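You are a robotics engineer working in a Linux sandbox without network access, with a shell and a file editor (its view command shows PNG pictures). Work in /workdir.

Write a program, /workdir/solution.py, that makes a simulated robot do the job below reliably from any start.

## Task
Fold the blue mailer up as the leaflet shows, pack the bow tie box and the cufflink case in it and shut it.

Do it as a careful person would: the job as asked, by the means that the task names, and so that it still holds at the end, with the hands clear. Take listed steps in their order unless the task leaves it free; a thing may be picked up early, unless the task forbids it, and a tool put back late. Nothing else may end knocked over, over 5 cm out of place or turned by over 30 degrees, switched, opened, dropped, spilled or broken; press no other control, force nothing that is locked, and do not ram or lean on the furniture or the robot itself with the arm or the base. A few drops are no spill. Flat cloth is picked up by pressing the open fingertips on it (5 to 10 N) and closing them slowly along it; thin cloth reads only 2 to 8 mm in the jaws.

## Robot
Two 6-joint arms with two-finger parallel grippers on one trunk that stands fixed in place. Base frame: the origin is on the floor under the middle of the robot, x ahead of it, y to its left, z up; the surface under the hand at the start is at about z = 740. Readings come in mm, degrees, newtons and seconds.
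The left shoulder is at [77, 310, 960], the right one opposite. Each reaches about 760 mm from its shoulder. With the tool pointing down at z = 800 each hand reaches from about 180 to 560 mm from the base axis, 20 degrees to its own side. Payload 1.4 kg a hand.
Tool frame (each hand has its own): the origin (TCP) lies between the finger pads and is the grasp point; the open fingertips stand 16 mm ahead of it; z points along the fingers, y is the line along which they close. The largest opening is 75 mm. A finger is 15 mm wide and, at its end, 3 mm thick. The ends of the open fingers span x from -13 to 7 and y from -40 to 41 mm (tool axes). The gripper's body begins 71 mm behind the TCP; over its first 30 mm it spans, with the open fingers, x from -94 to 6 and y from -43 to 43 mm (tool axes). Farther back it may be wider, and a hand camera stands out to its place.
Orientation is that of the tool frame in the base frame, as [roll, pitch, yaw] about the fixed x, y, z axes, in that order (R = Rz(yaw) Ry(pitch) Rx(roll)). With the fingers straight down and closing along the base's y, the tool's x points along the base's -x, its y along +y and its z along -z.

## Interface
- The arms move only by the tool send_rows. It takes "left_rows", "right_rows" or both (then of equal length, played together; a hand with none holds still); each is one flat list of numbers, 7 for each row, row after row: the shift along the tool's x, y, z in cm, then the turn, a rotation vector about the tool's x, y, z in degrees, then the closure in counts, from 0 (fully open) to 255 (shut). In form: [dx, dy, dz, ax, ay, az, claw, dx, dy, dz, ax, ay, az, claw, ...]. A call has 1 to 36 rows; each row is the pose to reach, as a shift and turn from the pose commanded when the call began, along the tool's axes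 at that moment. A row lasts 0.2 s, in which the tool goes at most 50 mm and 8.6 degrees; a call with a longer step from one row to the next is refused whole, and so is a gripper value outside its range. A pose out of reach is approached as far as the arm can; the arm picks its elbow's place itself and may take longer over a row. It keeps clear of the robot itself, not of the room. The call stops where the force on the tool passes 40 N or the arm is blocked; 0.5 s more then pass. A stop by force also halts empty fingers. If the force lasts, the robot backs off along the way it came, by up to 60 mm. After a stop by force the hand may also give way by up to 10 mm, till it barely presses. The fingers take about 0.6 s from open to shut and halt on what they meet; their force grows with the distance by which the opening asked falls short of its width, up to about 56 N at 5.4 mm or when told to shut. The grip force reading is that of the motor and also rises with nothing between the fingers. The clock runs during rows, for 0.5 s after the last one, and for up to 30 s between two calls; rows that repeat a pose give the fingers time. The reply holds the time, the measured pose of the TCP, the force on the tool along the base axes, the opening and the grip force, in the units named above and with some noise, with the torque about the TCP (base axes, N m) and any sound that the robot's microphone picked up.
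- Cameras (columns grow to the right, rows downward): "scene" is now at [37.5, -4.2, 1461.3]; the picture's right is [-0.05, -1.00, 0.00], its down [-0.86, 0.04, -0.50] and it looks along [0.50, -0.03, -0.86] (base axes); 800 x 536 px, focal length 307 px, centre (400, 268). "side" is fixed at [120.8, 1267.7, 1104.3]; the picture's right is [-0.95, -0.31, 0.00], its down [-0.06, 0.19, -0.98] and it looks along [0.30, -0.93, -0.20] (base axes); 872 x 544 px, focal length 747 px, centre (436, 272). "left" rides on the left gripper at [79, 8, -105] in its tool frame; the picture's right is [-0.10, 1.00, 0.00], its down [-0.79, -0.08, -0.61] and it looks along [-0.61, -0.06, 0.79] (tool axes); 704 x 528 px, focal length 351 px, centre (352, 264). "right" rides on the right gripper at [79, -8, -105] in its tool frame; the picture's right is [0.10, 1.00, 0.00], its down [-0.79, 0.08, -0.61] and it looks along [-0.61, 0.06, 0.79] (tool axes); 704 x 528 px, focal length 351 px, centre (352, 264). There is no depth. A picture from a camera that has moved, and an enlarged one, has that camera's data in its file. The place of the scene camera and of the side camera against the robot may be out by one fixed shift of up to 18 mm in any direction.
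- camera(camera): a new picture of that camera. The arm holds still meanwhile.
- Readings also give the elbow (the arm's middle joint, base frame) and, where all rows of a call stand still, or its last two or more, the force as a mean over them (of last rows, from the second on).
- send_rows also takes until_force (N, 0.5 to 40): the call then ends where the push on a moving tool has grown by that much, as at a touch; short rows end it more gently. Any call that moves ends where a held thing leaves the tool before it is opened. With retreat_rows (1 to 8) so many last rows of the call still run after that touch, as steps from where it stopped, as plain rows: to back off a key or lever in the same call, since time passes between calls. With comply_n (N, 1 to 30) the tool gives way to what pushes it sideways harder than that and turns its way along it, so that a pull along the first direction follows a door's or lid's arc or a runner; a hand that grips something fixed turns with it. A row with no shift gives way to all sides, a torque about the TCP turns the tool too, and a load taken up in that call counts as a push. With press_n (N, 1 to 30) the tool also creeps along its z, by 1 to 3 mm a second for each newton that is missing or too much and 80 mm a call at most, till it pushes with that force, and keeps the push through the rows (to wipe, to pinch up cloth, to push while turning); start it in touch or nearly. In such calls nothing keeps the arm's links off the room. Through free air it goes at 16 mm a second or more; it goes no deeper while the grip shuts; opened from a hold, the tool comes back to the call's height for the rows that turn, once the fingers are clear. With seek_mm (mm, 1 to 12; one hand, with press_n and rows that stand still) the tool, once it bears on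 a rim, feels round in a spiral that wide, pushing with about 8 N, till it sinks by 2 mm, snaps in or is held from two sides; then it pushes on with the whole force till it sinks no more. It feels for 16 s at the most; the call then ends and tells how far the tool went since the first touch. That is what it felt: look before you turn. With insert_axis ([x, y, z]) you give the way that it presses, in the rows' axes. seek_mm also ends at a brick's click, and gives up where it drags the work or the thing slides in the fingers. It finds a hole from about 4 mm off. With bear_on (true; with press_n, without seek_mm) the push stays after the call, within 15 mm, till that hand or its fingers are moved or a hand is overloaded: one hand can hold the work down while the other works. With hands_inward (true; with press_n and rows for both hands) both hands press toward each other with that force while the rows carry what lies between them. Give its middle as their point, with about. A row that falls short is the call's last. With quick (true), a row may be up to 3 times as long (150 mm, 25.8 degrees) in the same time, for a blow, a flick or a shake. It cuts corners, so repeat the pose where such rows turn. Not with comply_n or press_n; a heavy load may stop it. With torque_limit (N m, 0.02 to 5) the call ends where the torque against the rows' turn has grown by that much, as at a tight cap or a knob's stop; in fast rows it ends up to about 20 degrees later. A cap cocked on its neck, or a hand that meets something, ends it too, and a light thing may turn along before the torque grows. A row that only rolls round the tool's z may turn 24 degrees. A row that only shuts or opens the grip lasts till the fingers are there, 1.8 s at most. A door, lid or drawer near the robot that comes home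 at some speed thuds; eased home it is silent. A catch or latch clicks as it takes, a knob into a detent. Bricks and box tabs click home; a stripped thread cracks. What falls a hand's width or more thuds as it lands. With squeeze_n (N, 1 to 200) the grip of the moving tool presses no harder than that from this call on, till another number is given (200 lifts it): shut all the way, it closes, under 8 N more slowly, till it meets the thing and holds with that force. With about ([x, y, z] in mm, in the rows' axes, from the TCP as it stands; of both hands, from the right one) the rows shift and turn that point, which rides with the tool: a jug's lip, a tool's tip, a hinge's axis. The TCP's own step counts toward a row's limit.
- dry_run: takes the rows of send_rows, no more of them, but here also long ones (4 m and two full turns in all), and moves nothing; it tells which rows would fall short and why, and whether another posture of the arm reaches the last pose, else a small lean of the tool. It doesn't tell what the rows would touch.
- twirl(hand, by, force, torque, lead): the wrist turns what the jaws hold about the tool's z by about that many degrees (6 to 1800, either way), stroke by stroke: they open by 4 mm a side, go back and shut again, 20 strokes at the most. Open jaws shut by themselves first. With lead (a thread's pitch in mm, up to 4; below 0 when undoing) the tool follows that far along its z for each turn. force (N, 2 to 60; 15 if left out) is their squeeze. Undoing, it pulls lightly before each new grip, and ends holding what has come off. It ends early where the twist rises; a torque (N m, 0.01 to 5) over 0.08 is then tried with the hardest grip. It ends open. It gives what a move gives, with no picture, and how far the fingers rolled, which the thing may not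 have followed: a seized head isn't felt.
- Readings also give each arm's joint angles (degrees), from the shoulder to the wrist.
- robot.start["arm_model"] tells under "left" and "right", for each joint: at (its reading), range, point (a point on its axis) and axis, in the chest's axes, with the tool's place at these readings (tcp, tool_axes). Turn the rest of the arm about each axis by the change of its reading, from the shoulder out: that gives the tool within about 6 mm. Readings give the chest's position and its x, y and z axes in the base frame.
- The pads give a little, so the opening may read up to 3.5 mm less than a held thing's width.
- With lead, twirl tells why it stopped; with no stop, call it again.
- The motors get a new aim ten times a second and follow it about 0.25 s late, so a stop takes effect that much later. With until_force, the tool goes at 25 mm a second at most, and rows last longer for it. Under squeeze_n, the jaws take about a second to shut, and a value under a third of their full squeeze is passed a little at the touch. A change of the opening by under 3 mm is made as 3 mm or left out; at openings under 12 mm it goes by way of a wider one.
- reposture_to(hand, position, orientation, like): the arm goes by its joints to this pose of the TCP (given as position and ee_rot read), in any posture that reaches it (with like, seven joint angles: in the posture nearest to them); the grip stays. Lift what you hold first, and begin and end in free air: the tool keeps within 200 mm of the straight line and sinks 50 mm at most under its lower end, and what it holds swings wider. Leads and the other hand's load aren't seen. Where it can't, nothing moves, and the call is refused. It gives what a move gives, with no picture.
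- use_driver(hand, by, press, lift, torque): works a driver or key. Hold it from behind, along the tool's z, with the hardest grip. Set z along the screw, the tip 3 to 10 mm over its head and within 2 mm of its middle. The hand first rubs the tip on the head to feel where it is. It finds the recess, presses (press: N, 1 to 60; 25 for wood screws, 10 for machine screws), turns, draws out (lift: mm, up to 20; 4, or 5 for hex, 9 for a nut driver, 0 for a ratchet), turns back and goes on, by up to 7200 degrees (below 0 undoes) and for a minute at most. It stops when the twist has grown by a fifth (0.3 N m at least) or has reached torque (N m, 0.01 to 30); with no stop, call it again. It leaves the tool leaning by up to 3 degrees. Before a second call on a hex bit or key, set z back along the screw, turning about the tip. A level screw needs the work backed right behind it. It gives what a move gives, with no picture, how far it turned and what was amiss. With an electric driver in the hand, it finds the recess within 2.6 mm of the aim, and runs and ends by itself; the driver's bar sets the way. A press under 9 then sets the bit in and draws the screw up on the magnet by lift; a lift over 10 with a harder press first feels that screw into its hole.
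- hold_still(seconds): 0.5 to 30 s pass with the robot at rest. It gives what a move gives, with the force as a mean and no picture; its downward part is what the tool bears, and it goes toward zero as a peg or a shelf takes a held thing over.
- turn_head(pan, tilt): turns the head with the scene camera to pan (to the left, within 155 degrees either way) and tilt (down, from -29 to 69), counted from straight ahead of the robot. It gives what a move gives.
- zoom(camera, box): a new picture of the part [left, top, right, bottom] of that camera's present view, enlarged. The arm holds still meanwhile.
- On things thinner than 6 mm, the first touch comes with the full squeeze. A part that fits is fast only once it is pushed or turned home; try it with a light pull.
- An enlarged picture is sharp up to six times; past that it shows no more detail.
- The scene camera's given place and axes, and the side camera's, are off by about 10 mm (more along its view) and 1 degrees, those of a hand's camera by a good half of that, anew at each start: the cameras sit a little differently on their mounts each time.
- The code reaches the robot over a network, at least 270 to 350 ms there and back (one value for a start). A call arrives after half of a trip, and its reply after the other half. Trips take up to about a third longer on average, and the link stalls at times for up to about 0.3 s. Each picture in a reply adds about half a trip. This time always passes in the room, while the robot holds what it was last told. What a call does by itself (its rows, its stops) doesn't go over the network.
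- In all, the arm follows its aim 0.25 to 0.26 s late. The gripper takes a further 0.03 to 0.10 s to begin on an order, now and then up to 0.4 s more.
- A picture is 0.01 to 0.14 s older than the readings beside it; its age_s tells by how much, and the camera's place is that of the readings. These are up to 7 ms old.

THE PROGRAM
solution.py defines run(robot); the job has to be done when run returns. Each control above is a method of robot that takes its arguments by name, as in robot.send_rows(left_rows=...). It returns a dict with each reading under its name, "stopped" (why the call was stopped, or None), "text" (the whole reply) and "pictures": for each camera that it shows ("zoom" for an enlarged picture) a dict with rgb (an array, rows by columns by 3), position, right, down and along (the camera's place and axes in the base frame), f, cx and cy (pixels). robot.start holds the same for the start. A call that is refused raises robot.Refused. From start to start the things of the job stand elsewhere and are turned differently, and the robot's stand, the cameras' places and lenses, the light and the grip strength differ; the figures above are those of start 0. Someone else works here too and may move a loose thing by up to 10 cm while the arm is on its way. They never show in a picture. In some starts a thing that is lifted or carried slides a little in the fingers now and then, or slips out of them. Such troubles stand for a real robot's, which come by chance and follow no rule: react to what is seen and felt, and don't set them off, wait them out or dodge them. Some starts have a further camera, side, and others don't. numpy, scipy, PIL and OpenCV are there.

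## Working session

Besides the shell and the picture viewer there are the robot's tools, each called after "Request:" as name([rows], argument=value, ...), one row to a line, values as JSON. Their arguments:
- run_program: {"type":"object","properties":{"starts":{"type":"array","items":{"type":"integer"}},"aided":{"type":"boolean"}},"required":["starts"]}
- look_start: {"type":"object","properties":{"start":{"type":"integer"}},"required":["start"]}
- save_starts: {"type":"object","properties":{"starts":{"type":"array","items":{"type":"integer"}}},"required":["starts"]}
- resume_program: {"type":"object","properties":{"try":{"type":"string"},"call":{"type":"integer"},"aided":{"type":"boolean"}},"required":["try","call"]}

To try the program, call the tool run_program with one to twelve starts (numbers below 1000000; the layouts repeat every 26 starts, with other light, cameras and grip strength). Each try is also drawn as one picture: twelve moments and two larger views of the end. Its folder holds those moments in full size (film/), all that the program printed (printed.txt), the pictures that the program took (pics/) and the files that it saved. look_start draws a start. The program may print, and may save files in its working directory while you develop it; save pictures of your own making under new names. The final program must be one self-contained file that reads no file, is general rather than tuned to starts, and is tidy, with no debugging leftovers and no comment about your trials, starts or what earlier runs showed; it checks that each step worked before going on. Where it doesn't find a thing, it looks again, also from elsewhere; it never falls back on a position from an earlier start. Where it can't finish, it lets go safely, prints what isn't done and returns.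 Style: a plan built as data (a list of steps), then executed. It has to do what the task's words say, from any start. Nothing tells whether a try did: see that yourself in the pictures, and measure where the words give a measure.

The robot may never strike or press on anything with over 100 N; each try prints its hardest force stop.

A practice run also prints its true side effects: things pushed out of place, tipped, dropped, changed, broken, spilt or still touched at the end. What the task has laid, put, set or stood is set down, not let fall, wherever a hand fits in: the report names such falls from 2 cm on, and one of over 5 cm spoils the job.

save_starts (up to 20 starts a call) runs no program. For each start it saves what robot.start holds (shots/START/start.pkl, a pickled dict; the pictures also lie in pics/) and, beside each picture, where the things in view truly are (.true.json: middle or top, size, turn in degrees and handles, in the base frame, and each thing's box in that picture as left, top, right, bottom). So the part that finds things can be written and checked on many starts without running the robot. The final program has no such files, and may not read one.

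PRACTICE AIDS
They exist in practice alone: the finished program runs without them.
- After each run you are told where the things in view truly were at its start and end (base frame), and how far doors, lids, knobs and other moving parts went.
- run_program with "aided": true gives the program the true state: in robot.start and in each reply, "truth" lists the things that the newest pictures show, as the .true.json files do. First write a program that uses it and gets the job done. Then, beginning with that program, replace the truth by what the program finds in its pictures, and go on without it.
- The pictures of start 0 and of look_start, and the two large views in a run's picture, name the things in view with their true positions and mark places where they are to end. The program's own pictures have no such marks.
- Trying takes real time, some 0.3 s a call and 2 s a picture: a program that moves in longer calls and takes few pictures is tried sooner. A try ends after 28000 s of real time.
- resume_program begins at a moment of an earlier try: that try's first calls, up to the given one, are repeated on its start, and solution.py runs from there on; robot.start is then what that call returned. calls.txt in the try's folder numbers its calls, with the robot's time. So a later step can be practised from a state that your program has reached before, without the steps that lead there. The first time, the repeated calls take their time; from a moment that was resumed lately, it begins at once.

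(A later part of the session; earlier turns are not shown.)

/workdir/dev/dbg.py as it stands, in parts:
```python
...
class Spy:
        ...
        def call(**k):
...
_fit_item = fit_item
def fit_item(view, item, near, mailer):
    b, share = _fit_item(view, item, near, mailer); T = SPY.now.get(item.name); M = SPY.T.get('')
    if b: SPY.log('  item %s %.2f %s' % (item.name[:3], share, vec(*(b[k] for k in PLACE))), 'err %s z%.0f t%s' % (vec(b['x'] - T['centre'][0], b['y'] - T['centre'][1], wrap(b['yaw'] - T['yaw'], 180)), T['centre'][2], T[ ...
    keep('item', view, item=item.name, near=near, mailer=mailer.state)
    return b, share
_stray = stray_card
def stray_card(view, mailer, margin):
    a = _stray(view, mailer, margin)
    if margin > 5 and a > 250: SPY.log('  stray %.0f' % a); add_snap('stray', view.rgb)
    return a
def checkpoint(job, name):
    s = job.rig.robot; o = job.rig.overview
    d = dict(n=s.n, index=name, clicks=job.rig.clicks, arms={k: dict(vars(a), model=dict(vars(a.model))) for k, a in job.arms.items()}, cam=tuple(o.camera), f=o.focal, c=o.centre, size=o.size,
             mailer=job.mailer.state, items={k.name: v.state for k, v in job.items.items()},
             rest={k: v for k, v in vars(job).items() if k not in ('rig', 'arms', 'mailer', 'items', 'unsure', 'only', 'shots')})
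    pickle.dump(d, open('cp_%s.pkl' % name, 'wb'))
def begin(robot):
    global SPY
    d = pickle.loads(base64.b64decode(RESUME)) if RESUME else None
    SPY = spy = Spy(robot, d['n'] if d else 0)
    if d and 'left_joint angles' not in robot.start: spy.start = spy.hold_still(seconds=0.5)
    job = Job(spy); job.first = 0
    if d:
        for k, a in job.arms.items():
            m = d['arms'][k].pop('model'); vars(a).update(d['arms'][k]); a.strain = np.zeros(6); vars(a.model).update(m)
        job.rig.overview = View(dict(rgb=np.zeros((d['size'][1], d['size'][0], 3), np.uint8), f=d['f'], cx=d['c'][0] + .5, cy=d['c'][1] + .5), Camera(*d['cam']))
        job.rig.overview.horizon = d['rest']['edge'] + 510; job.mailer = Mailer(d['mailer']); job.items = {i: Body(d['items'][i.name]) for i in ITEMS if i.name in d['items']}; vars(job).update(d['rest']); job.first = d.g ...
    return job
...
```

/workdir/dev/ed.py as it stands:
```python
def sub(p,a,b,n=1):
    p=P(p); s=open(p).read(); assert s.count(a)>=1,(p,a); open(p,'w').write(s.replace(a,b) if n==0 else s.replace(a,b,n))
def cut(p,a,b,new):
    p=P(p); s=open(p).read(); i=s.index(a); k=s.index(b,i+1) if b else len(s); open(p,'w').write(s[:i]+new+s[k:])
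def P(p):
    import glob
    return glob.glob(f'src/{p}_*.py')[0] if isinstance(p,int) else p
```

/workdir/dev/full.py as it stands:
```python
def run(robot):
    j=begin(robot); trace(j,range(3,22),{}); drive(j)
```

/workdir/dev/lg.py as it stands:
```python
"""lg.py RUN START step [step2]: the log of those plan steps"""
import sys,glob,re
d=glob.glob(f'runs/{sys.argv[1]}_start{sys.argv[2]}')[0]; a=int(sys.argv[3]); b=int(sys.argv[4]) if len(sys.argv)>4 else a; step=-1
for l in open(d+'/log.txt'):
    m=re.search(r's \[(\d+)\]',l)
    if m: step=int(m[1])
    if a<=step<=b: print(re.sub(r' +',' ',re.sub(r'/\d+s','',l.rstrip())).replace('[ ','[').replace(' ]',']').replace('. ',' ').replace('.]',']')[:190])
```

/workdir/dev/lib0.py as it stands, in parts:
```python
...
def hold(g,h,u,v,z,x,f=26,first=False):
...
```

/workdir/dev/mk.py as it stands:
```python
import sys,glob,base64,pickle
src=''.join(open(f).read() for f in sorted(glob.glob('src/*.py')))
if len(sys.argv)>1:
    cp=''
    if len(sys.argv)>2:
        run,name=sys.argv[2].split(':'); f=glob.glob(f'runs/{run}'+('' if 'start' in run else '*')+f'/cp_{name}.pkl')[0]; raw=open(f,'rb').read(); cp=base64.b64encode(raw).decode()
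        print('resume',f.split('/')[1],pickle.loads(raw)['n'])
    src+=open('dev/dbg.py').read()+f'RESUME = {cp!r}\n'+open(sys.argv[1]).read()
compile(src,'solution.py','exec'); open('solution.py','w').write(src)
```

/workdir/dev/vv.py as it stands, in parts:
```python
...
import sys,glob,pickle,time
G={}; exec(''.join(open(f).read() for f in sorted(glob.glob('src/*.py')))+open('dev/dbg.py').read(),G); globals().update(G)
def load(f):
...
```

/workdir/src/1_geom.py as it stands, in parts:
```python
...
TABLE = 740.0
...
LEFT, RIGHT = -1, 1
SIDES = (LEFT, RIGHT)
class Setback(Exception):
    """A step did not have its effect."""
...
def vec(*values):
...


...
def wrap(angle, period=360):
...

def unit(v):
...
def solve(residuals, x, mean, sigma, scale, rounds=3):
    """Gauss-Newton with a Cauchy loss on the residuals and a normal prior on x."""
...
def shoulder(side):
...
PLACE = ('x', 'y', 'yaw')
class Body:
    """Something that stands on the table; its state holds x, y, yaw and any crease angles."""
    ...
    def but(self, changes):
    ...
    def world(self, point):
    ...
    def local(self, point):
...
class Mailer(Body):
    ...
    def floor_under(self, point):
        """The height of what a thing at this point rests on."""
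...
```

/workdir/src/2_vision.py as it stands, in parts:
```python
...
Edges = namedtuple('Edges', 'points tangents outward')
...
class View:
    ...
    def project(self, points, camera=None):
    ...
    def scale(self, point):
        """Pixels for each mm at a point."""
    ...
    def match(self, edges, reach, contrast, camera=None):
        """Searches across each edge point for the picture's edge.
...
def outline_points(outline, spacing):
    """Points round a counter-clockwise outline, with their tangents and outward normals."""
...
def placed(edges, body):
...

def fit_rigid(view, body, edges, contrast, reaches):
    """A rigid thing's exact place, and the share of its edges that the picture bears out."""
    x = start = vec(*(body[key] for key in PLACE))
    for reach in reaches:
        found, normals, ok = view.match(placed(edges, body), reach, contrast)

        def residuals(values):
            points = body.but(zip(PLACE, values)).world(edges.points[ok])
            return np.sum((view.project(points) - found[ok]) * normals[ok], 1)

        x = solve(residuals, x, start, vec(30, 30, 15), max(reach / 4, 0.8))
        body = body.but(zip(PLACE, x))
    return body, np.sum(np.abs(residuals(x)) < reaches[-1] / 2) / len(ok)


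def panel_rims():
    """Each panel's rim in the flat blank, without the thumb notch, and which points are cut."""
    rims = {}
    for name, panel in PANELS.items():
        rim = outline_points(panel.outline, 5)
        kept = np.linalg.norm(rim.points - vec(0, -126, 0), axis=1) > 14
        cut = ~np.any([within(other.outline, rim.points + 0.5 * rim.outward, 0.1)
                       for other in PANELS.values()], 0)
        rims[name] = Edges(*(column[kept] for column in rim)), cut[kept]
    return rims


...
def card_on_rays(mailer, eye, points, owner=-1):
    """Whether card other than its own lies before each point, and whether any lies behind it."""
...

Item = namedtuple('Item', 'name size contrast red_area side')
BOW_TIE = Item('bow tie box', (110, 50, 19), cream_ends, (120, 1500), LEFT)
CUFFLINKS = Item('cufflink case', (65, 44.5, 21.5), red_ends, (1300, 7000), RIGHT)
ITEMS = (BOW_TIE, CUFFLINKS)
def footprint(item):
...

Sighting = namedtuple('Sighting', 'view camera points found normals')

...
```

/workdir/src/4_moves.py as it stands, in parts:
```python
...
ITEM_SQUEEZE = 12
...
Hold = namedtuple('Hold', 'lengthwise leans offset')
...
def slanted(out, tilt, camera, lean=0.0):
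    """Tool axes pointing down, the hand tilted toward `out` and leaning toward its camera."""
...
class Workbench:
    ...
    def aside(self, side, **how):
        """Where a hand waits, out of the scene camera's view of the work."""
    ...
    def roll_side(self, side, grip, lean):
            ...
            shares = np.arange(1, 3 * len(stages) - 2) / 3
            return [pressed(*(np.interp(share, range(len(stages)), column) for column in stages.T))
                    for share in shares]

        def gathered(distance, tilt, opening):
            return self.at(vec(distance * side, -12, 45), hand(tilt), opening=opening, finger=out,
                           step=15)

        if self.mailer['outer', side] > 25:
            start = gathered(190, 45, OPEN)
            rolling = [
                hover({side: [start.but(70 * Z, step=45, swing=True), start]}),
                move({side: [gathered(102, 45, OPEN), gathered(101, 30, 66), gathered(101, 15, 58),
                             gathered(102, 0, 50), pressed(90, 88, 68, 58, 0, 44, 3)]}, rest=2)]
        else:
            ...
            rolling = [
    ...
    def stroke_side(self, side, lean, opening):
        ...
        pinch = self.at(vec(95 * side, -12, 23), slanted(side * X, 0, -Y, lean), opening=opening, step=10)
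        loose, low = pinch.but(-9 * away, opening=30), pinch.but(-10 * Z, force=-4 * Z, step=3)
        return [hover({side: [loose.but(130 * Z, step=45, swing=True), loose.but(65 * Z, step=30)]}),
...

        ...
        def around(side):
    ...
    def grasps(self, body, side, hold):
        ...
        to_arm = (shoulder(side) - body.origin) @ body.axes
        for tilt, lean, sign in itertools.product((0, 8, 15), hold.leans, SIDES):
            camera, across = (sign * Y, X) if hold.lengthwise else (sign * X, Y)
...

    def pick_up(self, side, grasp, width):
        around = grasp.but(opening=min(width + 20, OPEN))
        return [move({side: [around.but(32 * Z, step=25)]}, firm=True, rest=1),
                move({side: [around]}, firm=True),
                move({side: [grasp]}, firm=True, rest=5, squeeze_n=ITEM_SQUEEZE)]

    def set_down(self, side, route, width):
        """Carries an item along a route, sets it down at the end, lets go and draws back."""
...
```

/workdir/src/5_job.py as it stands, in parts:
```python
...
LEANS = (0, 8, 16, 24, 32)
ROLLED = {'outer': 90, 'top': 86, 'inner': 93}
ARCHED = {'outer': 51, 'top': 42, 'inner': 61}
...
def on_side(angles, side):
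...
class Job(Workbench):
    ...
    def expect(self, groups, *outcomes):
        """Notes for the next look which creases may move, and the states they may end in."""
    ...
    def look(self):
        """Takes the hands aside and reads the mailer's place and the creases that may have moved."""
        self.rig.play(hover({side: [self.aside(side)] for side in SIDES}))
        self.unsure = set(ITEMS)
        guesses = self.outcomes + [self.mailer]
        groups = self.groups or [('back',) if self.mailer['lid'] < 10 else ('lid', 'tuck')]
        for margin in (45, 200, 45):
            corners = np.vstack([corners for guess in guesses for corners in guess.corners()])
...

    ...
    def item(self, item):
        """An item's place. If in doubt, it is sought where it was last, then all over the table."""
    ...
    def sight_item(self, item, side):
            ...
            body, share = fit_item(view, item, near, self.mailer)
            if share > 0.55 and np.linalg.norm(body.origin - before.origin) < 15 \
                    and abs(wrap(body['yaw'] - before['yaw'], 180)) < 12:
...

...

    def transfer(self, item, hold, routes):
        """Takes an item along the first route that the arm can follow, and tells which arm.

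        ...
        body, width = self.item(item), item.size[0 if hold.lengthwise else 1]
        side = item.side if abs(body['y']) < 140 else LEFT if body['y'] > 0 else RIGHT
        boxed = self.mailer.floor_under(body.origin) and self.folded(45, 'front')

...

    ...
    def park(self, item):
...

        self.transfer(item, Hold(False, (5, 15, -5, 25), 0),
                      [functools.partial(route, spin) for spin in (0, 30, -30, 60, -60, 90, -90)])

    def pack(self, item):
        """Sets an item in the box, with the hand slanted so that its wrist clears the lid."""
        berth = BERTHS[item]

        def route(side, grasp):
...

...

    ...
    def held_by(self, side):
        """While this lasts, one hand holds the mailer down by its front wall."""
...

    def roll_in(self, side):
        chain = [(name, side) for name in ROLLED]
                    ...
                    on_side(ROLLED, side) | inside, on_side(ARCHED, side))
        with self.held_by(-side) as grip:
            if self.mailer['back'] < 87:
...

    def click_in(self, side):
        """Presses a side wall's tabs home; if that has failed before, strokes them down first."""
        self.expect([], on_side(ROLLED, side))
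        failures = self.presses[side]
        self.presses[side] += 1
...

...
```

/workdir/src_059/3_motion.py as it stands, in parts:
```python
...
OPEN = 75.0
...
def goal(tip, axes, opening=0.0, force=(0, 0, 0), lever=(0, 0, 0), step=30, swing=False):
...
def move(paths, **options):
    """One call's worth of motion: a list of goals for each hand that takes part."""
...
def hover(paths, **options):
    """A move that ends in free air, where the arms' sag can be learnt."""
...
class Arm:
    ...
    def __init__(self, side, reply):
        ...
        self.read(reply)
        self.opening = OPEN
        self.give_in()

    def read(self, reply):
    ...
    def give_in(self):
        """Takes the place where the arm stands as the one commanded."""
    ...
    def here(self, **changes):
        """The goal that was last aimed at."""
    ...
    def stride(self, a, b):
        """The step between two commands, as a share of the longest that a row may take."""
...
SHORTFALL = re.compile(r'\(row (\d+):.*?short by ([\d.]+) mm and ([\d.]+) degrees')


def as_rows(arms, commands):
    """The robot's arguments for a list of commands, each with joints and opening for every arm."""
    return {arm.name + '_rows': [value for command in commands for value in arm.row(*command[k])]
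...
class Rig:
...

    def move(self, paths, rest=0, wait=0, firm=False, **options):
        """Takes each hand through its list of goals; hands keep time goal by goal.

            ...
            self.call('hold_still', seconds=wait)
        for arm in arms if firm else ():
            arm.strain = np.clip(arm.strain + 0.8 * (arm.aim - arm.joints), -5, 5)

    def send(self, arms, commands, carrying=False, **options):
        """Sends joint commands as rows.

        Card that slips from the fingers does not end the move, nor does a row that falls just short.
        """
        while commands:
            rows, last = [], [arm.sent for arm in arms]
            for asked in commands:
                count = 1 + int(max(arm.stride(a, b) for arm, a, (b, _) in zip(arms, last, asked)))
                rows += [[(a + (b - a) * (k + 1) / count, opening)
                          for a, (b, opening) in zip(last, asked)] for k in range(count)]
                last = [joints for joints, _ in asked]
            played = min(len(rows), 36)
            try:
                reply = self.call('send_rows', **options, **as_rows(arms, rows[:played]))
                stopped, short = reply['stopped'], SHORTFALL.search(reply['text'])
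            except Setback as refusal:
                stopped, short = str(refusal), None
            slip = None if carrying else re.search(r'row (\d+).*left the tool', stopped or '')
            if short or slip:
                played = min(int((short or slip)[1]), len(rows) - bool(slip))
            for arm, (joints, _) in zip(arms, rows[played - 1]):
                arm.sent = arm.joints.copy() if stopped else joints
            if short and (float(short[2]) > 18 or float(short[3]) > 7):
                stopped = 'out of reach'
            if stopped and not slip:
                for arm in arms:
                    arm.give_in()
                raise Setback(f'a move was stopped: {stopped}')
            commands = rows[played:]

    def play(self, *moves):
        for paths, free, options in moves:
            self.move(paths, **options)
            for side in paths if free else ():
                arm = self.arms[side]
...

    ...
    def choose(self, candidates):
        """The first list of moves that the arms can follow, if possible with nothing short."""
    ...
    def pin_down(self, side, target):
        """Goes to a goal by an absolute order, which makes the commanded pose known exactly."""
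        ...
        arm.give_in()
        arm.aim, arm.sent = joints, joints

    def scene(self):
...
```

```bash
cd /workdir && python3 dev/lg.py 060 10 6 | cut -c1-150 | head -14;  python3 dev/lg.py 060 10 13 14 | cut -c1-130; for s in 3 12; do python3 dev/lg.py 060 $s 13 14 | cut -c1-130 | tail -12; done
```

```text
83 [6] bend up the front wall
87  r[-42.9 -95.9 2.5] F[-1 -2 26] w74.8 M[431 -99 741] y2 t0
88 !! stopped in row 12 (right hand): the force on the tool passed its limit at 40 N (the readings are from after the stop); the commanded pose is now
88 PRINT bend up the front wall: a move was stopped: stopped in row 12 (right hand): the force on the tool passed its limit at 40 N (the readings are 
89  l[-160.9 587 244.4] F[1 0 -1] w0.0 F=11 M[431 -98 742] y2 t0
90  r[-43.6 -73 86.8] F[-1 -0 -2] w74.5 F=11 M[431 -98 742] y2 t0
91  l[-163.8 584.6 175.5] F[1 1 3] w0.0 F=11 M[431 -98 742] y2 t0
93  r[-194.5 -370.1 160.9] F[3 -1 0] w74.5 F=11 M[431 -98 742] y2 t0
96 see 1.00 [437.8 -100.3 1.4] err [6.8 -2.3 -0.6] t0 F=15/11
180 [13] roll the left side wall in
184  r[51.6 -61.3 32.6] F[2 1 18] w2.3 F=87 B=73 M[429 3 742] y-89 t0
188  l[-89.3 65.2 46.3] F[-1 5 -2] w0.0 F=91 B=92 M[428 3 745] y-89 t4
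189  l[-181.7 79.3 64.1] F[4 -7 2] w0.0 F=87 B=90 M[428 3 742] y-89 t0
193  r[56.5 -61.1 38.4] F[-3 5 -1] w2.3 F=87 B=90 M[426 1 749] y-89 t4
194  l[-220.7 -7.8 7.5] F[-4 3 -3] w0.0 F=87 B=90 M[429 -4 748] y-90 t4
195  r[57.9 -63.4 32.3] F[5 -0 17] w2.0 li=4 F=88 lt=4 lo=6 B=89 M[427 -4 742] y-90 t0
196  l[-88.5 -10 71.9] F[-4 -4 2] w70.2 lt=79 li=12 lo=90 F=88 B=89 M[427 -4 741] y-90 t0
198  l[-89.5 -9.2 17.1] F[2 0 3] w44.7 lo=90 li=61 lt=99 F=88 B=89 M[427 -4 741] y-90 t0
199 !! stopped in row 4 (left hand): the held thing left the tool; the commanded pose is now the measured one
200  l[-89.1 -8.9 21.9] F[6 5 -3] w14.5 li=102 lo=90 lt=72 F=87 B=89 M[427 -1 742] y-90 t0
201  l[-91.2 -8.7 21.7] F[2 2 0] w10.1 lo=90 li=109 lt=69 F=87 B=89 M[427 -1 742] y-90 t0
202  l[-91.3 -9.4 19.4] F[-1 -2 9] w10.1 lo=90 li=109 lt=69 F=87 B=89 M[427 -1 742] y-90 t0
203  l[-133.7 -8 115.7] F[4 7 -0] w30.2 F=87 lt=69 lo=90 li=109 B=89 M[427 -1 742] y-90 t0
204  r[57.9 -42.9 157.1] F[-1 1 -2] w40.0 lt=69 li=109 lo=90 F=83 M[445 14 741] y-91 t0
206 see 0.84 [452.2 10.7 -90.6] err [7.2 -3.3 0.4] t0 B=85/? lo=92/? lt=1/69 li=1/?
210  l[-0.6 -64.2 30.8] F[-1 -0 4] w2.0 F=88 li=109 lt=69 lo=90 B=89 M[441 14 741] y-90 t0
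211  l[9.1 -85.7 31.3] F[3 5 0] w2.0 F=86 li=109 lt=70 lo=90 B=89 M[420 6 741] y-89 t0
212  l[1.5 -89.8 117.1] F[1 0 -1] w40.0 F=86 lt=70 li=109 lo=90 B=89 M[420 6 741] y-89 t0
214 see 0.77 [427.5 4.9 -88.8] err [7.5 -1.1 0.2] t0 B=85/? F=88/? lt!1/70
218  r[52.1 -62.6 40.5] F[-0 3 1] w0.0 F=83 B=88 li=109 lt=70 M[414 4 741] y-90 t0
222  l[-84.2 49.1 39.7] F[-1 4 -3] w0.0 F=83 lo=90 li=109 lt=70 B=89 M[404 -1 741] y-86 t0
223  l[-179.3 79.2 66.6] F[3 -7 2] w0.0 F=83 B=89 lt=70 lo=90 M[404 -1 741] y-86 t0
226 stray 531
227  l[-100.4 -19.2 8.3] F[1 -0 2] w44.1 lo=90 li=109 lt=70 F=83 B=89 M[404 -4 741] y-87 t0
228  l[-95 -11.3 22.2] F[4 4 -2] w14.8 lo=90 li=109 lt=70 F=83 B=89 M[403 6 741] y-88 t0
229  l[-95.6 -11.4 21.5] F[2 1 -0] w10.4 lo=90 li=109 lt=69 F=83 B=89 M[403 6 742] y-88 t0
230  l[-95.9 -11.3 17.5] F[-1 -2 9] w10.4 lo=90 li=109 lt=69 F=83 B=89 M[403 6 741] y-88 t0
231  l[-133 -9.8 113.6] F[4 4 -0] w30.4 F=83 lt=69 lo=90 li=109 B=89 M[403 6 741] y-88 t0
232  r[62.4 -47.4 159.9] F[-0 -2 -3] w40.0 lt=69 lo=90 li=109 F=83 M[403 6 741] y-88 t0
234 see 0.76 [410.7 3.8 -88.4] err [7.7 -2.2 -0.4] t0 B=85/? lo=88/90 lt=88/69 li=92/109
234 [14] click the left tabs home
238  l[-91.7 -28.5 83.6] F[2 3 -3] w0.0 lt=70 li=109 lo=90 M[403 6 741] y-88 t0
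239  l[-91.1 18.1 81.9] F[0 -0 -3] w0.0 lt=70 li=109 lo=90 M[403 6 741] y-88 t0
240  l[-87.9 -29.5 132.6] F[3 5 -1] w0.0 lt=70 li=109 lo=90 M[403 6 741] y-88 t0
242 see 0.79 [410.9 3.7 -88.2] err [7.9 -2.3 -0.2] t0 B=85/? lt!88/70 li!92/109
246  r[55.4 -63.5 36.1] F[-0 -0 2] w0.0 li=109 lt=70 M[396 3 742] y-90 t0
250  l[-96.1 -11.4 19.7] F[4 3 -2] w15.4 lo=90 li=109 lt=70 M[395 4 741] y-90 t0
251  l[-96.1 -11.8 19.4] F[2 2 -0] w9.6 lo=90 li=110 lt=70 M[396 5 742] y-90 t0
252  l[-96.4 -11.5 16.5] F[-1 -2 10] w9.6 lo=90 li=104 lt=76 M[395 5 741] y-90 t0
253  l[-132.3 -9.7 112.7] F[2 3 -0] w29.6 lt=76 lo=90 li=103 M[395 5 741] y-90 t0
254  r[61 -48.8 153.5] F[-2 -0 -3] w40.0 lt=76 lo=90 li=103 M[395 5 741] y-90 t0
258 !! heard: click, click
258  l[-91.5 -30 78.4] F[-0 -1 -2] w0.0 lt=85 li=94 lo=90 M[395 5 741] y-90 t0
259  l[-92.3 18.5 79.6] F[1 0 -2] w0.0 lt=85 li=94 lo=90 M[395 5 741] y-90 t0
260  l[-90.7 -30.8 129.8] F[3 4 1] w0.0 lt=85 li=94 lo=90 M[395 5 741] y-90 t0
262 see 0.83 [403.3 2.9 -90.6] err [8.3 -2.1 -0.6] t0 B=84/?
195  l[-89.1 -9.8 72.2] F[-4 -3 1] w70.3 lt=80 li=11 lo=90 F=87 B=90 M[434 1 741] y-90 t0
197  l[-90.7 -9.5 16] F[2 0 3] w44.7 lo=90 li=62 lt=99 F=87 B=90 M[434 1 741] y-90 t0
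198 !! stopped in row 4 (left hand): the held thing left the tool; the commanded pose is now the measured one
199  l[-92.5 -10.4 21.5] F[3 3 -2] w16.2 lo=90 li=105 lt=70 F=87 B=90 M[434 2 742] y-89 t0
200 !! stopped in row 2 (left hand): the held thing left the tool; the commanded pose is now the measured one
201  l[-93.3 -11 21.3] F[2 3 -3] w9.2 lo=90 li=109 lt=71 F=87 B=90 M[434 2 742] y-89 t0
202 !! heard: click, click
202  l[-93.7 -11.4 18.4] F[-1 -3 10] w9.4 lo=90 li=100 lt=80 F=87 B=90 M[433 2 742] y-89 t0
203  l[-133.4 -9.1 113] F[3 4 0] w30.4 F=88 lt=80 lo=90 li=99 B=90 M[433 2 742] y-89 t0
204  r[57.9 -39.6 157.3] F[1 -3 -3] w40.2 lt=80 li=99 lo=90 F=88 M[459 22 741] y-94 t0
206 see 0.95 [455 14.9 -94.7] err [-4 -7.1 -0.7] t0 B=89/? lo=89/90 lt=87/80 li=92/?
206 [14] click the left tabs home
193  l[-89 -8.4 72.9] F[-4 -3 2] w72.4 lt=78 li=11 lo=90 F=88 B=90 M[418 0 741] y-90 t0
195  l[-90.8 -7.6 17.1] F[2 -0 3] w44.6 lo=90 li=62 lt=98 F=88 B=90 M[418 0 741] y-90 t0
196 !! stopped in row 4 (left hand): the held thing left the tool; the commanded pose is now the measured one
197  l[-91.1 -7.2 23.2] F[3 3 -3] w13.5 li=104 lo=90 lt=71 F=88 B=90 M[417 1 742] y-90 t0
198 !! stopped in row 2 (left hand): the held thing left the tool; the commanded pose is now the measured one
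199  l[-93.3 -8.6 22.1] F[2 2 -3] w9.5 lo=90 li=101 lt=79 F=88 B=90 M[417 2 742] y-90 t0
200 !! heard: click, click
200  l[-93.3 -8.3 16.6] F[-1 -3 7] w9.5 lo=90 li=100 lt=80 F=88 B=90 M[417 1 742] y-90 t0
201  l[-133.1 -8.7 114.2] F[3 3 -0] w30.6 F=88 lt=80 lo=90 li=99 B=90 M[417 1 742] y-90 t0
202  r[57.2 -41.7 158.4] F[-1 -0 -3] w40.1 lt=80 lo=90 li=99 F=88 M[436 19 741] y-91 t0
204 see 0.95 [436.9 12.9 -91.8] err [0.9 -6.1 -0.8] t0 B=90/? lo=89/90 lt=86/80 li=93/99
204 [14] click the left tabs home
```

```bash
cd /workdir && cat > /tmp/e2.py <<'E'
exec(open('dev/ed.py').read())
# --- stops reset both arms
cut(3,"    def send(self, arms","    def play(",'''    def send(self, arms, commands, carrying=False, **options):
        """Sends joint commands as rows.

        Card that slips from the fingers does not end the move, nor does a row that falls just
        short. At any stop the robot drops the commands of both arms, so they are given anew.
        """
        while commands:
            rows, last = [], [arm.sent for arm in arms]
            for asked in commands:
                count = 1 + int(max(arm.stride(a, b) for arm, a, (b, _) in zip(arms, last, asked)))
                rows += [[(a + (b - a) * (k + 1) / count, opening)
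                          for a, (b, opening) in zip(last, asked)] for k in range(count)]
                last = [joints for joints, _ in asked]
            played = min(len(rows), 36)
            reply = self.call('send_rows', **options, **as_rows(arms, rows[:played]))
            stopped, short = reply['stopped'], SHORTFALL.search(reply['text'])
            slip = None if carrying else re.search(r'row (\\d+).*left the tool', stopped or '')
            if short or slip:
                played = min(int((short or slip)[1]), len(rows) - bool(slip))
            for arm, (joints, _) in zip(arms, rows[played - 1]):
                arm.sent = joints
            idle = {arm: arm.sent for arm in self.arms.values() if arm not in arms}
            for arm in self.arms.values() if stopped else ():
                arm.sent, arm.adrift = arm.joints.copy(), True
            if stopped and not slip:
                for arm in self.arms.values():
                    arm.give_in()
                raise Setback(f'a move was {stopped}')
            if short and (float(short[2]) > 18 or float(short[3]) > 7):
                raise Setback('a move fell short')
            for arm, joints in idle.items() if stopped else ():
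                self.send([arm], [[(joints, arm.opening)]])
            commands = rows[played:]

''')
sub(3,"        self.opening = OPEN\n","        self.opening, self.adrift = OPEN, False\n")
sub(3,"        arm.aim, arm.sent = joints, joints\n","        arm.aim, arm.sent, arm.adrift = joints, joints, False\n")
sub(5,"""        self.rig.play(hover({side: [self.aside(side)] for side in SIDES}))
        self.unsure""","""        self.rig.play(hover({side: [self.aside(side)] for side in SIDES}))
        for side, arm in self.arms.items():
            if arm.adrift or np.abs(arm.aim - arm.joints).max() > 2:
                self.rig.pin_down(side, self.aside(side))
        self.unsure""")
# --- stronger stroke
sub(4,"pinch.but(-10 * Z, force=-4 * Z, step=3)","pinch.but(-12 * Z, force=-13 * Z, step=3)")
sub(4,"        if self.mailer['outer', side] > 25:","        if self.mailer[inner] > 30:")
# --- side hypotheses
cut(5,"    def roll_in(self","        with self.held_by(-side) as grip:",'''    def expect_side(self, side):
        inside = {'front': 88, 'back': 89, ('front ear', side): 89, ('back ear', side): 89}
        self.expect([('back',), (('outer', side),)],
                    on_side(ROLLED, side) | inside, on_side(ARCHED, side))

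    def roll_in(self, side):
        self.expect_side(side)
''')
sub(5,"        self.expect([], on_side(ROLLED, side))\n","        self.expect_side(side)\n")
sub(5,"ROLLED = {'outer': 90, 'top': 86, 'inner': 93}","ROLLED = {'outer': 90, 'top': 82, 'inner': 98}")
# --- items
cut(2,"def fit_rigid(","def panel_rims",'''def fit_rigid(view, body, edges, contrast, reaches):
    """A rigid thing's exact place, and which of its edge points the picture bears out."""
    x = start = vec(*(body[key] for key in PLACE))
    for reach in reaches:
        found, normals, ok = view.match(placed(edges, body), reach, contrast)

        def residuals(values):
            points = body.but(zip(PLACE, values)).world(edges.points[ok])
            return np.sum((view.project(points) - found[ok]) * normals[ok], 1)

        x = solve(residuals, x, start, vec(30, 30, 15), max(reach / 4, 0.8))
        body = body.but(zip(PLACE, x))
    ok[ok] = np.abs(residuals(x)) < reaches[-1] / 2
    return body, ok


''')
cut(2,"def fit_item(","Sighting =",'''def fit_item(view, item, near, mailer):
    """The item's place near a point, and how well the picture bears it out.

    A side that faces the camera shows by its upper or its lower edge, as the light falls.
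    """
    points, tangents, outward = outline_points(footprint(item), 3)
    straight = np.linalg.norm(points[:, None, :2] - footprint(item), axis=2).min(1) > 6
    eye, reaches, fits = view.camera.place, view.scale(near) * vec(14, 8, 4, 3), []
    for yaw in range(0, 180, 15):
        body = Body({'x': near[0], 'y': near[1], 'yaw': yaw})
        facing = np.sum(outward * (body.local(eye) - points), 1) > 0
        heights = np.where([facing & False, facing], item.foot, item.size[2] - 1)
        rims = (points + (heights[..., None] + mailer.floor_under(near)) * Z).reshape(-1, 3)
        index = np.tile(np.arange(len(points)), 2)
        hidden, _ = card_on_rays(mailer, eye, body.world(rims + 3 * outward[index]))
        shown = straight[index] & ~hidden
        index = index[shown]
        if shown.mean() > 0.3:
            edges = Edges(rims[shown], tangents[index], outward[index])
            body, ok = fit_rigid(view, body, edges, item.contrast, reaches)
            fits.append((body, len(set(index[ok])) / len(set(index))))
    return max(fits, key=lambda fit: fit[1], default=(None, 0))


''')
sub(2,"'name size contrast red_area side'","'name size foot contrast red_area side'")
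sub(2,"(110, 50, 19), cream_ends","(110, 50, 19), 1, cream_ends")
sub(2,"(65, 44.5, 21.5), red_ends","(65, 44.5, 21.5), 3, red_ends")
sub(4,"itertools.product((0, 8, 15), hold.leans","itertools.product((0, 6, 11), hold.leans")
sub(4,"    def pick_up(self",'''    def shoves(self, body, side, item):
        """The ways of pushing an item some way toward a place where its arm can take it."""
        way = unit(vec(400, 0, TABLE) + 330 * outward(side) - body.origin)
        to_arm = unit((shoulder(side) - body.origin) * vec(1, 1, 0))
        depth = np.max(footprint(item) @ (way @ body.axes)[:2])
        for tilt, camera in itertools.product((15, 30, 45), (to_arm, outward(side))):
            behind = goal(body.origin + 10 * Z - (depth + 15 + tilt / 2) * way,
                          slanted(to_arm, tilt, camera), step=12)
            end = behind.but(85 * way)
            yield [hover({side: [behind.but(70 * Z, step=45, swing=True), behind.but(25 * Z, step=30)]}),
                   move({side: [behind, end, end.but(-15 * way), end.but(70 * Z - 15 * way, step=30)]})]

    def pick_up(self''')
cut(4,"        return [move({side: [around.but(32 * Z","    def set_down",'''        return [move({side: [around.but(32 * Z, step=25)]}, firm=True, rest=1),
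                move({side: [around]}, firm=True, tolerance=9),
                move({side: [grasp]}, firm=True, rest=5, squeeze_n=ITEM_SQUEEZE)]

''')
sub(3,"wait=0, firm=False, **options):","wait=0, firm=False, tolerance=np.inf, **options):")
sub(3,"""        for arm in arms if firm else ():
""","""        if any(np.linalg.norm(arm.tip - arm.here().tip) > tolerance for arm in arms):
            raise Setback('something is in the way of the fingers')
        for arm in arms if firm else ():
""")
sub(5,"""        side = item.side if abs(body['y']) < 140 else LEFT if body['y'] > 0 else RIGHT
""","""        side = self.arm_for(item)
""")
sub(5,"    def transfer(self",'''    def arm_for(self, item):
        y = self.item(item)['y']
        return item.side if abs(y) < 140 else LEFT if y > 0 else RIGHT

    def transfer(self''')
cut(5,"        self.transfer(item, Hold(False, (5, 15","    def pack(",'''        try:
            self.transfer(item, Hold(False, (5, 15, -5, 25), 0),
                          [functools.partial(route, spin) for spin in (0, 30, -30, 60, -60, 90, -90)])
        except OutOfReach:
            self.rig.play(*self.rig.choose(self.shoves(self.item(item), self.arm_for(item), item)))

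''')
sub('dev/dbg.py',"a.strain = np.zeros(6);","a.strain = np.zeros(6); a.adrift = False;")
E
python3 /tmp/e2.py && cat > dev/ri.py <<'E'
"""ri.py RUNS...: re-fit all saved item views; list those with a low share or a large error against the old frame offset"""
import sys,glob,re
from multiprocessing import Pool
argv=sys.argv; sys.argv=['x']; exec(open('dev/vv.py').read())
def one(f):
    d,v=load(f)
    if d['kind']!='item' or d['item'] not in d['truth']: return
    it=[i for i in ITEMS if i.name==d['item']][0]; T=d['truth'][it.name]; t=time.process_time(); b,share=_fit_item(v,it,d['near'],Mailer(d['mailer']))
    M=d['truth'].get(''); off=vec(d['mailer']['x']-M['centre'][0],d['mailer']['y']-M['centre'][1]) if M else vec(0,0)
    if b is None: return 0,99,f
    e=vec(b['x']-T['centre'][0],b['y']-T['centre'][1])-off; a=wrap(b['yaw']-T['yaw'],180)
    return share,max(np.linalg.norm(e)/2,abs(a)),'%s:%s %s %.1fs %.2f %s %.1f %s'%(f.split('/')[1],f[-7:-4],it.name[:3],time.process_time()-t,share,e,a,'' if M else 'raw')
fs=sum((sorted(glob.glob(f'runs/{a}*/view_*.pkl')) for a in argv[1:]),[])
with Pool(2) as p: R=[r for r in p.map(one,fs) if r]
for share,bad,t in R:
    if share<.85 or bad>5 and 'raw' not in t: sys.stdout.write(t+'\n')
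sys.stdout.write('%d views, share percentiles %s\n'%(len(R),100*np.percentile([r[0] for r in R],[0,5,25,50])))
E
OMP_NUM_THREADS=1 python3 dev/ri.py 05 060
```

```text
050_start4:212 cuf 0.1s 0.76 [1.6 8.5] 0.4 
052_start0:053 cuf 0.1s 0.72 [ 0.2 10.9] 0.3 
052_start10:051 bow 0.1s 0.39 [-0.7 -5.7] 10.3 
052_start10:067 cuf 0.1s 0.81 [-4.6 10.2] -0.8 
052_start12:063 cuf 0.1s 0.74 [-5.5 12.5] -1.2 
052_start2:051 bow 0.1s 0.66 [8.1 1.8] -0.9 
052_start2:067 cuf 0.1s 0.91 [-11.1   5.9] -0.8 
052_start3:051 bow 0.1s 0.77 [4.8 2.2] -0.4 
052_start3:053 bow 0.1s 0.78 [4.8 2.2] -0.4 
052_start3:055 bow 0.1s 0.25 [ 152.1 -841.3] -84.2 
052_start3:064 bow 0.1s 0.76 [4.8 2.2] -0.5 
052_start3:080 cuf 0.1s 0.76 [-5.1 10.4] -0.6 
052_start5:051 bow 0.1s 0.27 [-8.6 12.3] -10.8 
052_start5:269 bow 0.1s 0.43 [-1.9 -7.2] 4.1 
052_start5:282 bow 0.1s 0.38 [ 0.6 -8. ] 10.2 
052_start5:285 bow 0.1s 0.38 [ 0.3 -7.8] 10.2 
052_start5:296 bow 0.1s 0.70 [ 7.2 -5.5] -0.1 
052_start5:299 bow 0.1s 0.70 [ 7.2 -5.6] -0.1 
052_start5:309 bow 0.1s 0.53 [ 4.2 -3.5] -2.5 
052_start5:310 bow 0.1s 0.70 [ 7.2 -5.5] -0.1 
052_start5:313 bow 0.1s 0.36 [ 0.2 -8.2] 10.4 
052_start5:323 bow 0.1s 0.42 [ 2.4 -4.2] -5.3 
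052_start5:324 bow 0.1s 0.72 [ 7.2 -5.5] -0.1 
052_start5:327 bow 0.1s 0.38 [ 0.1 -8.3] 10.5 
052_start5:338 bow 0.1s 0.34 [ 0.5 -9.1] 10.9 
052_start5:341 bow 0.1s 0.73 [ 7.2 -5.5] -0.0 
060_start10:037 bow 0.1s 0.62 [ 3.1 -3.2] -3.2 
060_start12:035 bow 0.1s 0.82 [ 7.2 -0.8] -0.8 
060_start19:039 bow 0.1s 0.61 [-8.3 20.9] -0.4 
060_start3:039 bow 0.1s 0.84 [2.  0.4] -1.1 
107 views, share percentiles [ 25.   37.5  81.6 100. ]
```

```bash
cd /workdir && python3 dev/vv.py 052_start10:051 052_start5:269 052_start5:296 060_start10:037 060_start19:039 052_start5:309
```

```text
052_start10:051 0.39 [410.7 461.4 131.3]
052_start5:269 0.43 [362.4 458.2 124.1]
052_start5:296 0.70 [371.5 459.9 119.9]
060_start10:037 0.62 [600.8 391.9 166.8]
060_start19:039 0.61 [638.1 298.2 112.6]
052_start5:309 0.53 [368.5 461.9 117.5]
```

View /workdir/view/s.png

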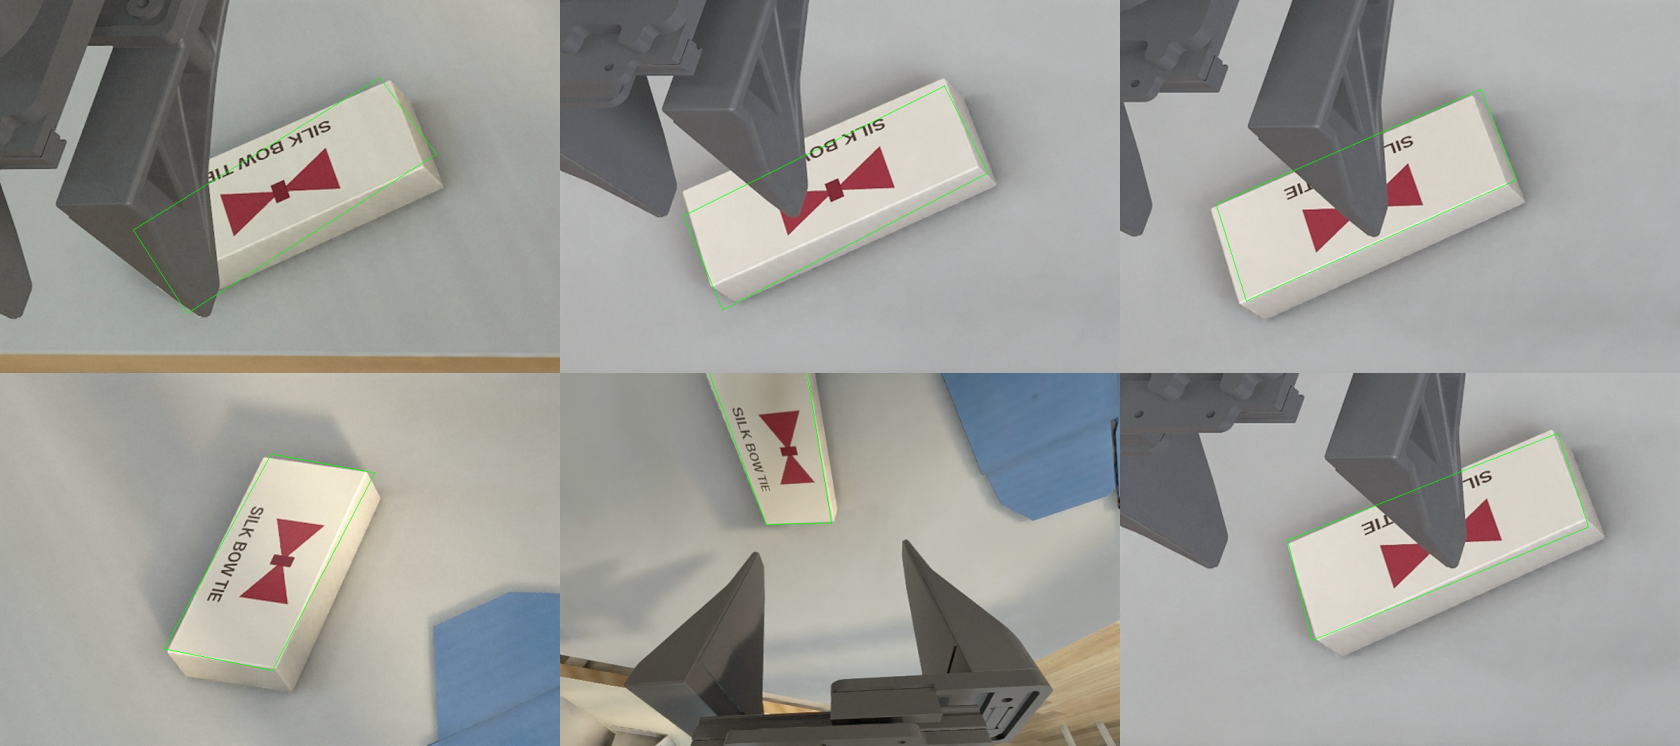

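```bash
cd /workdir && cat > /tmp/e3.py <<'E'
exec(open('dev/ed.py').read())
cut(2,"    eye, reaches, fits = view.camera.place, view.scale(near) * vec(14, 8, 4, 3), []","Sighting =",'''    eye, twice = view.camera.place, np.tile(np.arange(len(points)), 2)

    def fitted(place, *reaches):
        body = Body(zip(PLACE, place))
        facing = np.sum(outward * (body.local(eye) - points), 1) > 0
        heights = np.where([facing & False, facing], item.foot, item.size[2] - 1).ravel()
        rims = points[twice] + (heights[:, None] + mailer.floor_under(near)) * Z
        hidden, _ = card_on_rays(mailer, eye, body.world(rims + 3 * outward[twice]))
        shown = straight[twice] & ~hidden
        if shown.mean() < 0.3:
            return body, 0
        index = twice[shown]
        body, ok = fit_rigid(view, body, Edges(rims[shown], tangents[index], outward[index]),
                             item.contrast, view.scale(near) * vec(*reaches))
        return body, len(set(index[ok])) / len(set(index))

    rough = [fitted((*near[:2], yaw), 14, 8, 4, 3) for yaw in range(0, 180, 15)]
    best = vec(*(max(rough, key=lambda fit: fit[1])[0][key] for key in PLACE))
    return max((fitted(best + change, 4, 4, 3, 2.5, 2.5)
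                for change in itertools.product((0, -6, 6), repeat=3)), key=lambda fit: fit[1])


''')
E
python3 /tmp/e3.py; OMP_NUM_THREADS=1 python3 dev/ri.py 05 060 | grep -v "052_start5:3\|cuf.* 0.7"
```

```text
052_start0:053 cuf 0.2s 0.81 [ 0.3 -0. ] 0.3 
052_start10:051 bow 0.2s 0.74 [ 6.7 -3.4] -0.8 
052_start10:067 cuf 0.2s 0.81 [-4.7  9.8] -0.9 
052_start12:063 cuf 0.2s 0.83 [-5.4  1.7] -1.1 
052_start2:051 bow 0.3s 0.73 [ 8.1 -8.3] -0.9 
052_start2:067 cuf 0.2s 0.91 [-11.2   5.6] -0.8 
052_start3:051 bow 0.3s 0.77 [4.8 2.2] -0.5 
052_start3:053 bow 0.3s 0.77 [4.8 2.2] -0.5 
052_start3:055 bow 0.2s 0.27 [ 153.4 -854.6] -83.8 
052_start3:064 bow 0.3s 0.75 [4.8 2.2] -0.5 
052_start5:051 bow 0.3s 0.57 [-0.6  7.4] -0.1 
052_start5:271 bow 0.2s 0.91 [ 0.5 10.1] -0.3 
060_start12:035 bow 0.3s 0.82 [7.3 0.1] -0.8 
060_start19:039 bow 0.3s 0.50 [-6.8 21.5] 0.7 
060_start3:039 bow 0.3s 0.83 [2.  0.3] -1.2 
107 views, share percentiles [27.3 74.4 87.5 96.3]
```

```bash
cd /workdir && python3 - <<'E'
exec(open('dev/ed.py').read())
sub(5,"np.linalg.norm(body.origin - before.origin) < 15","np.linalg.norm(body.origin - before.origin) < 25")
E
python3 dev/mk.py dev/full.py
```

```text
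(no output)
```

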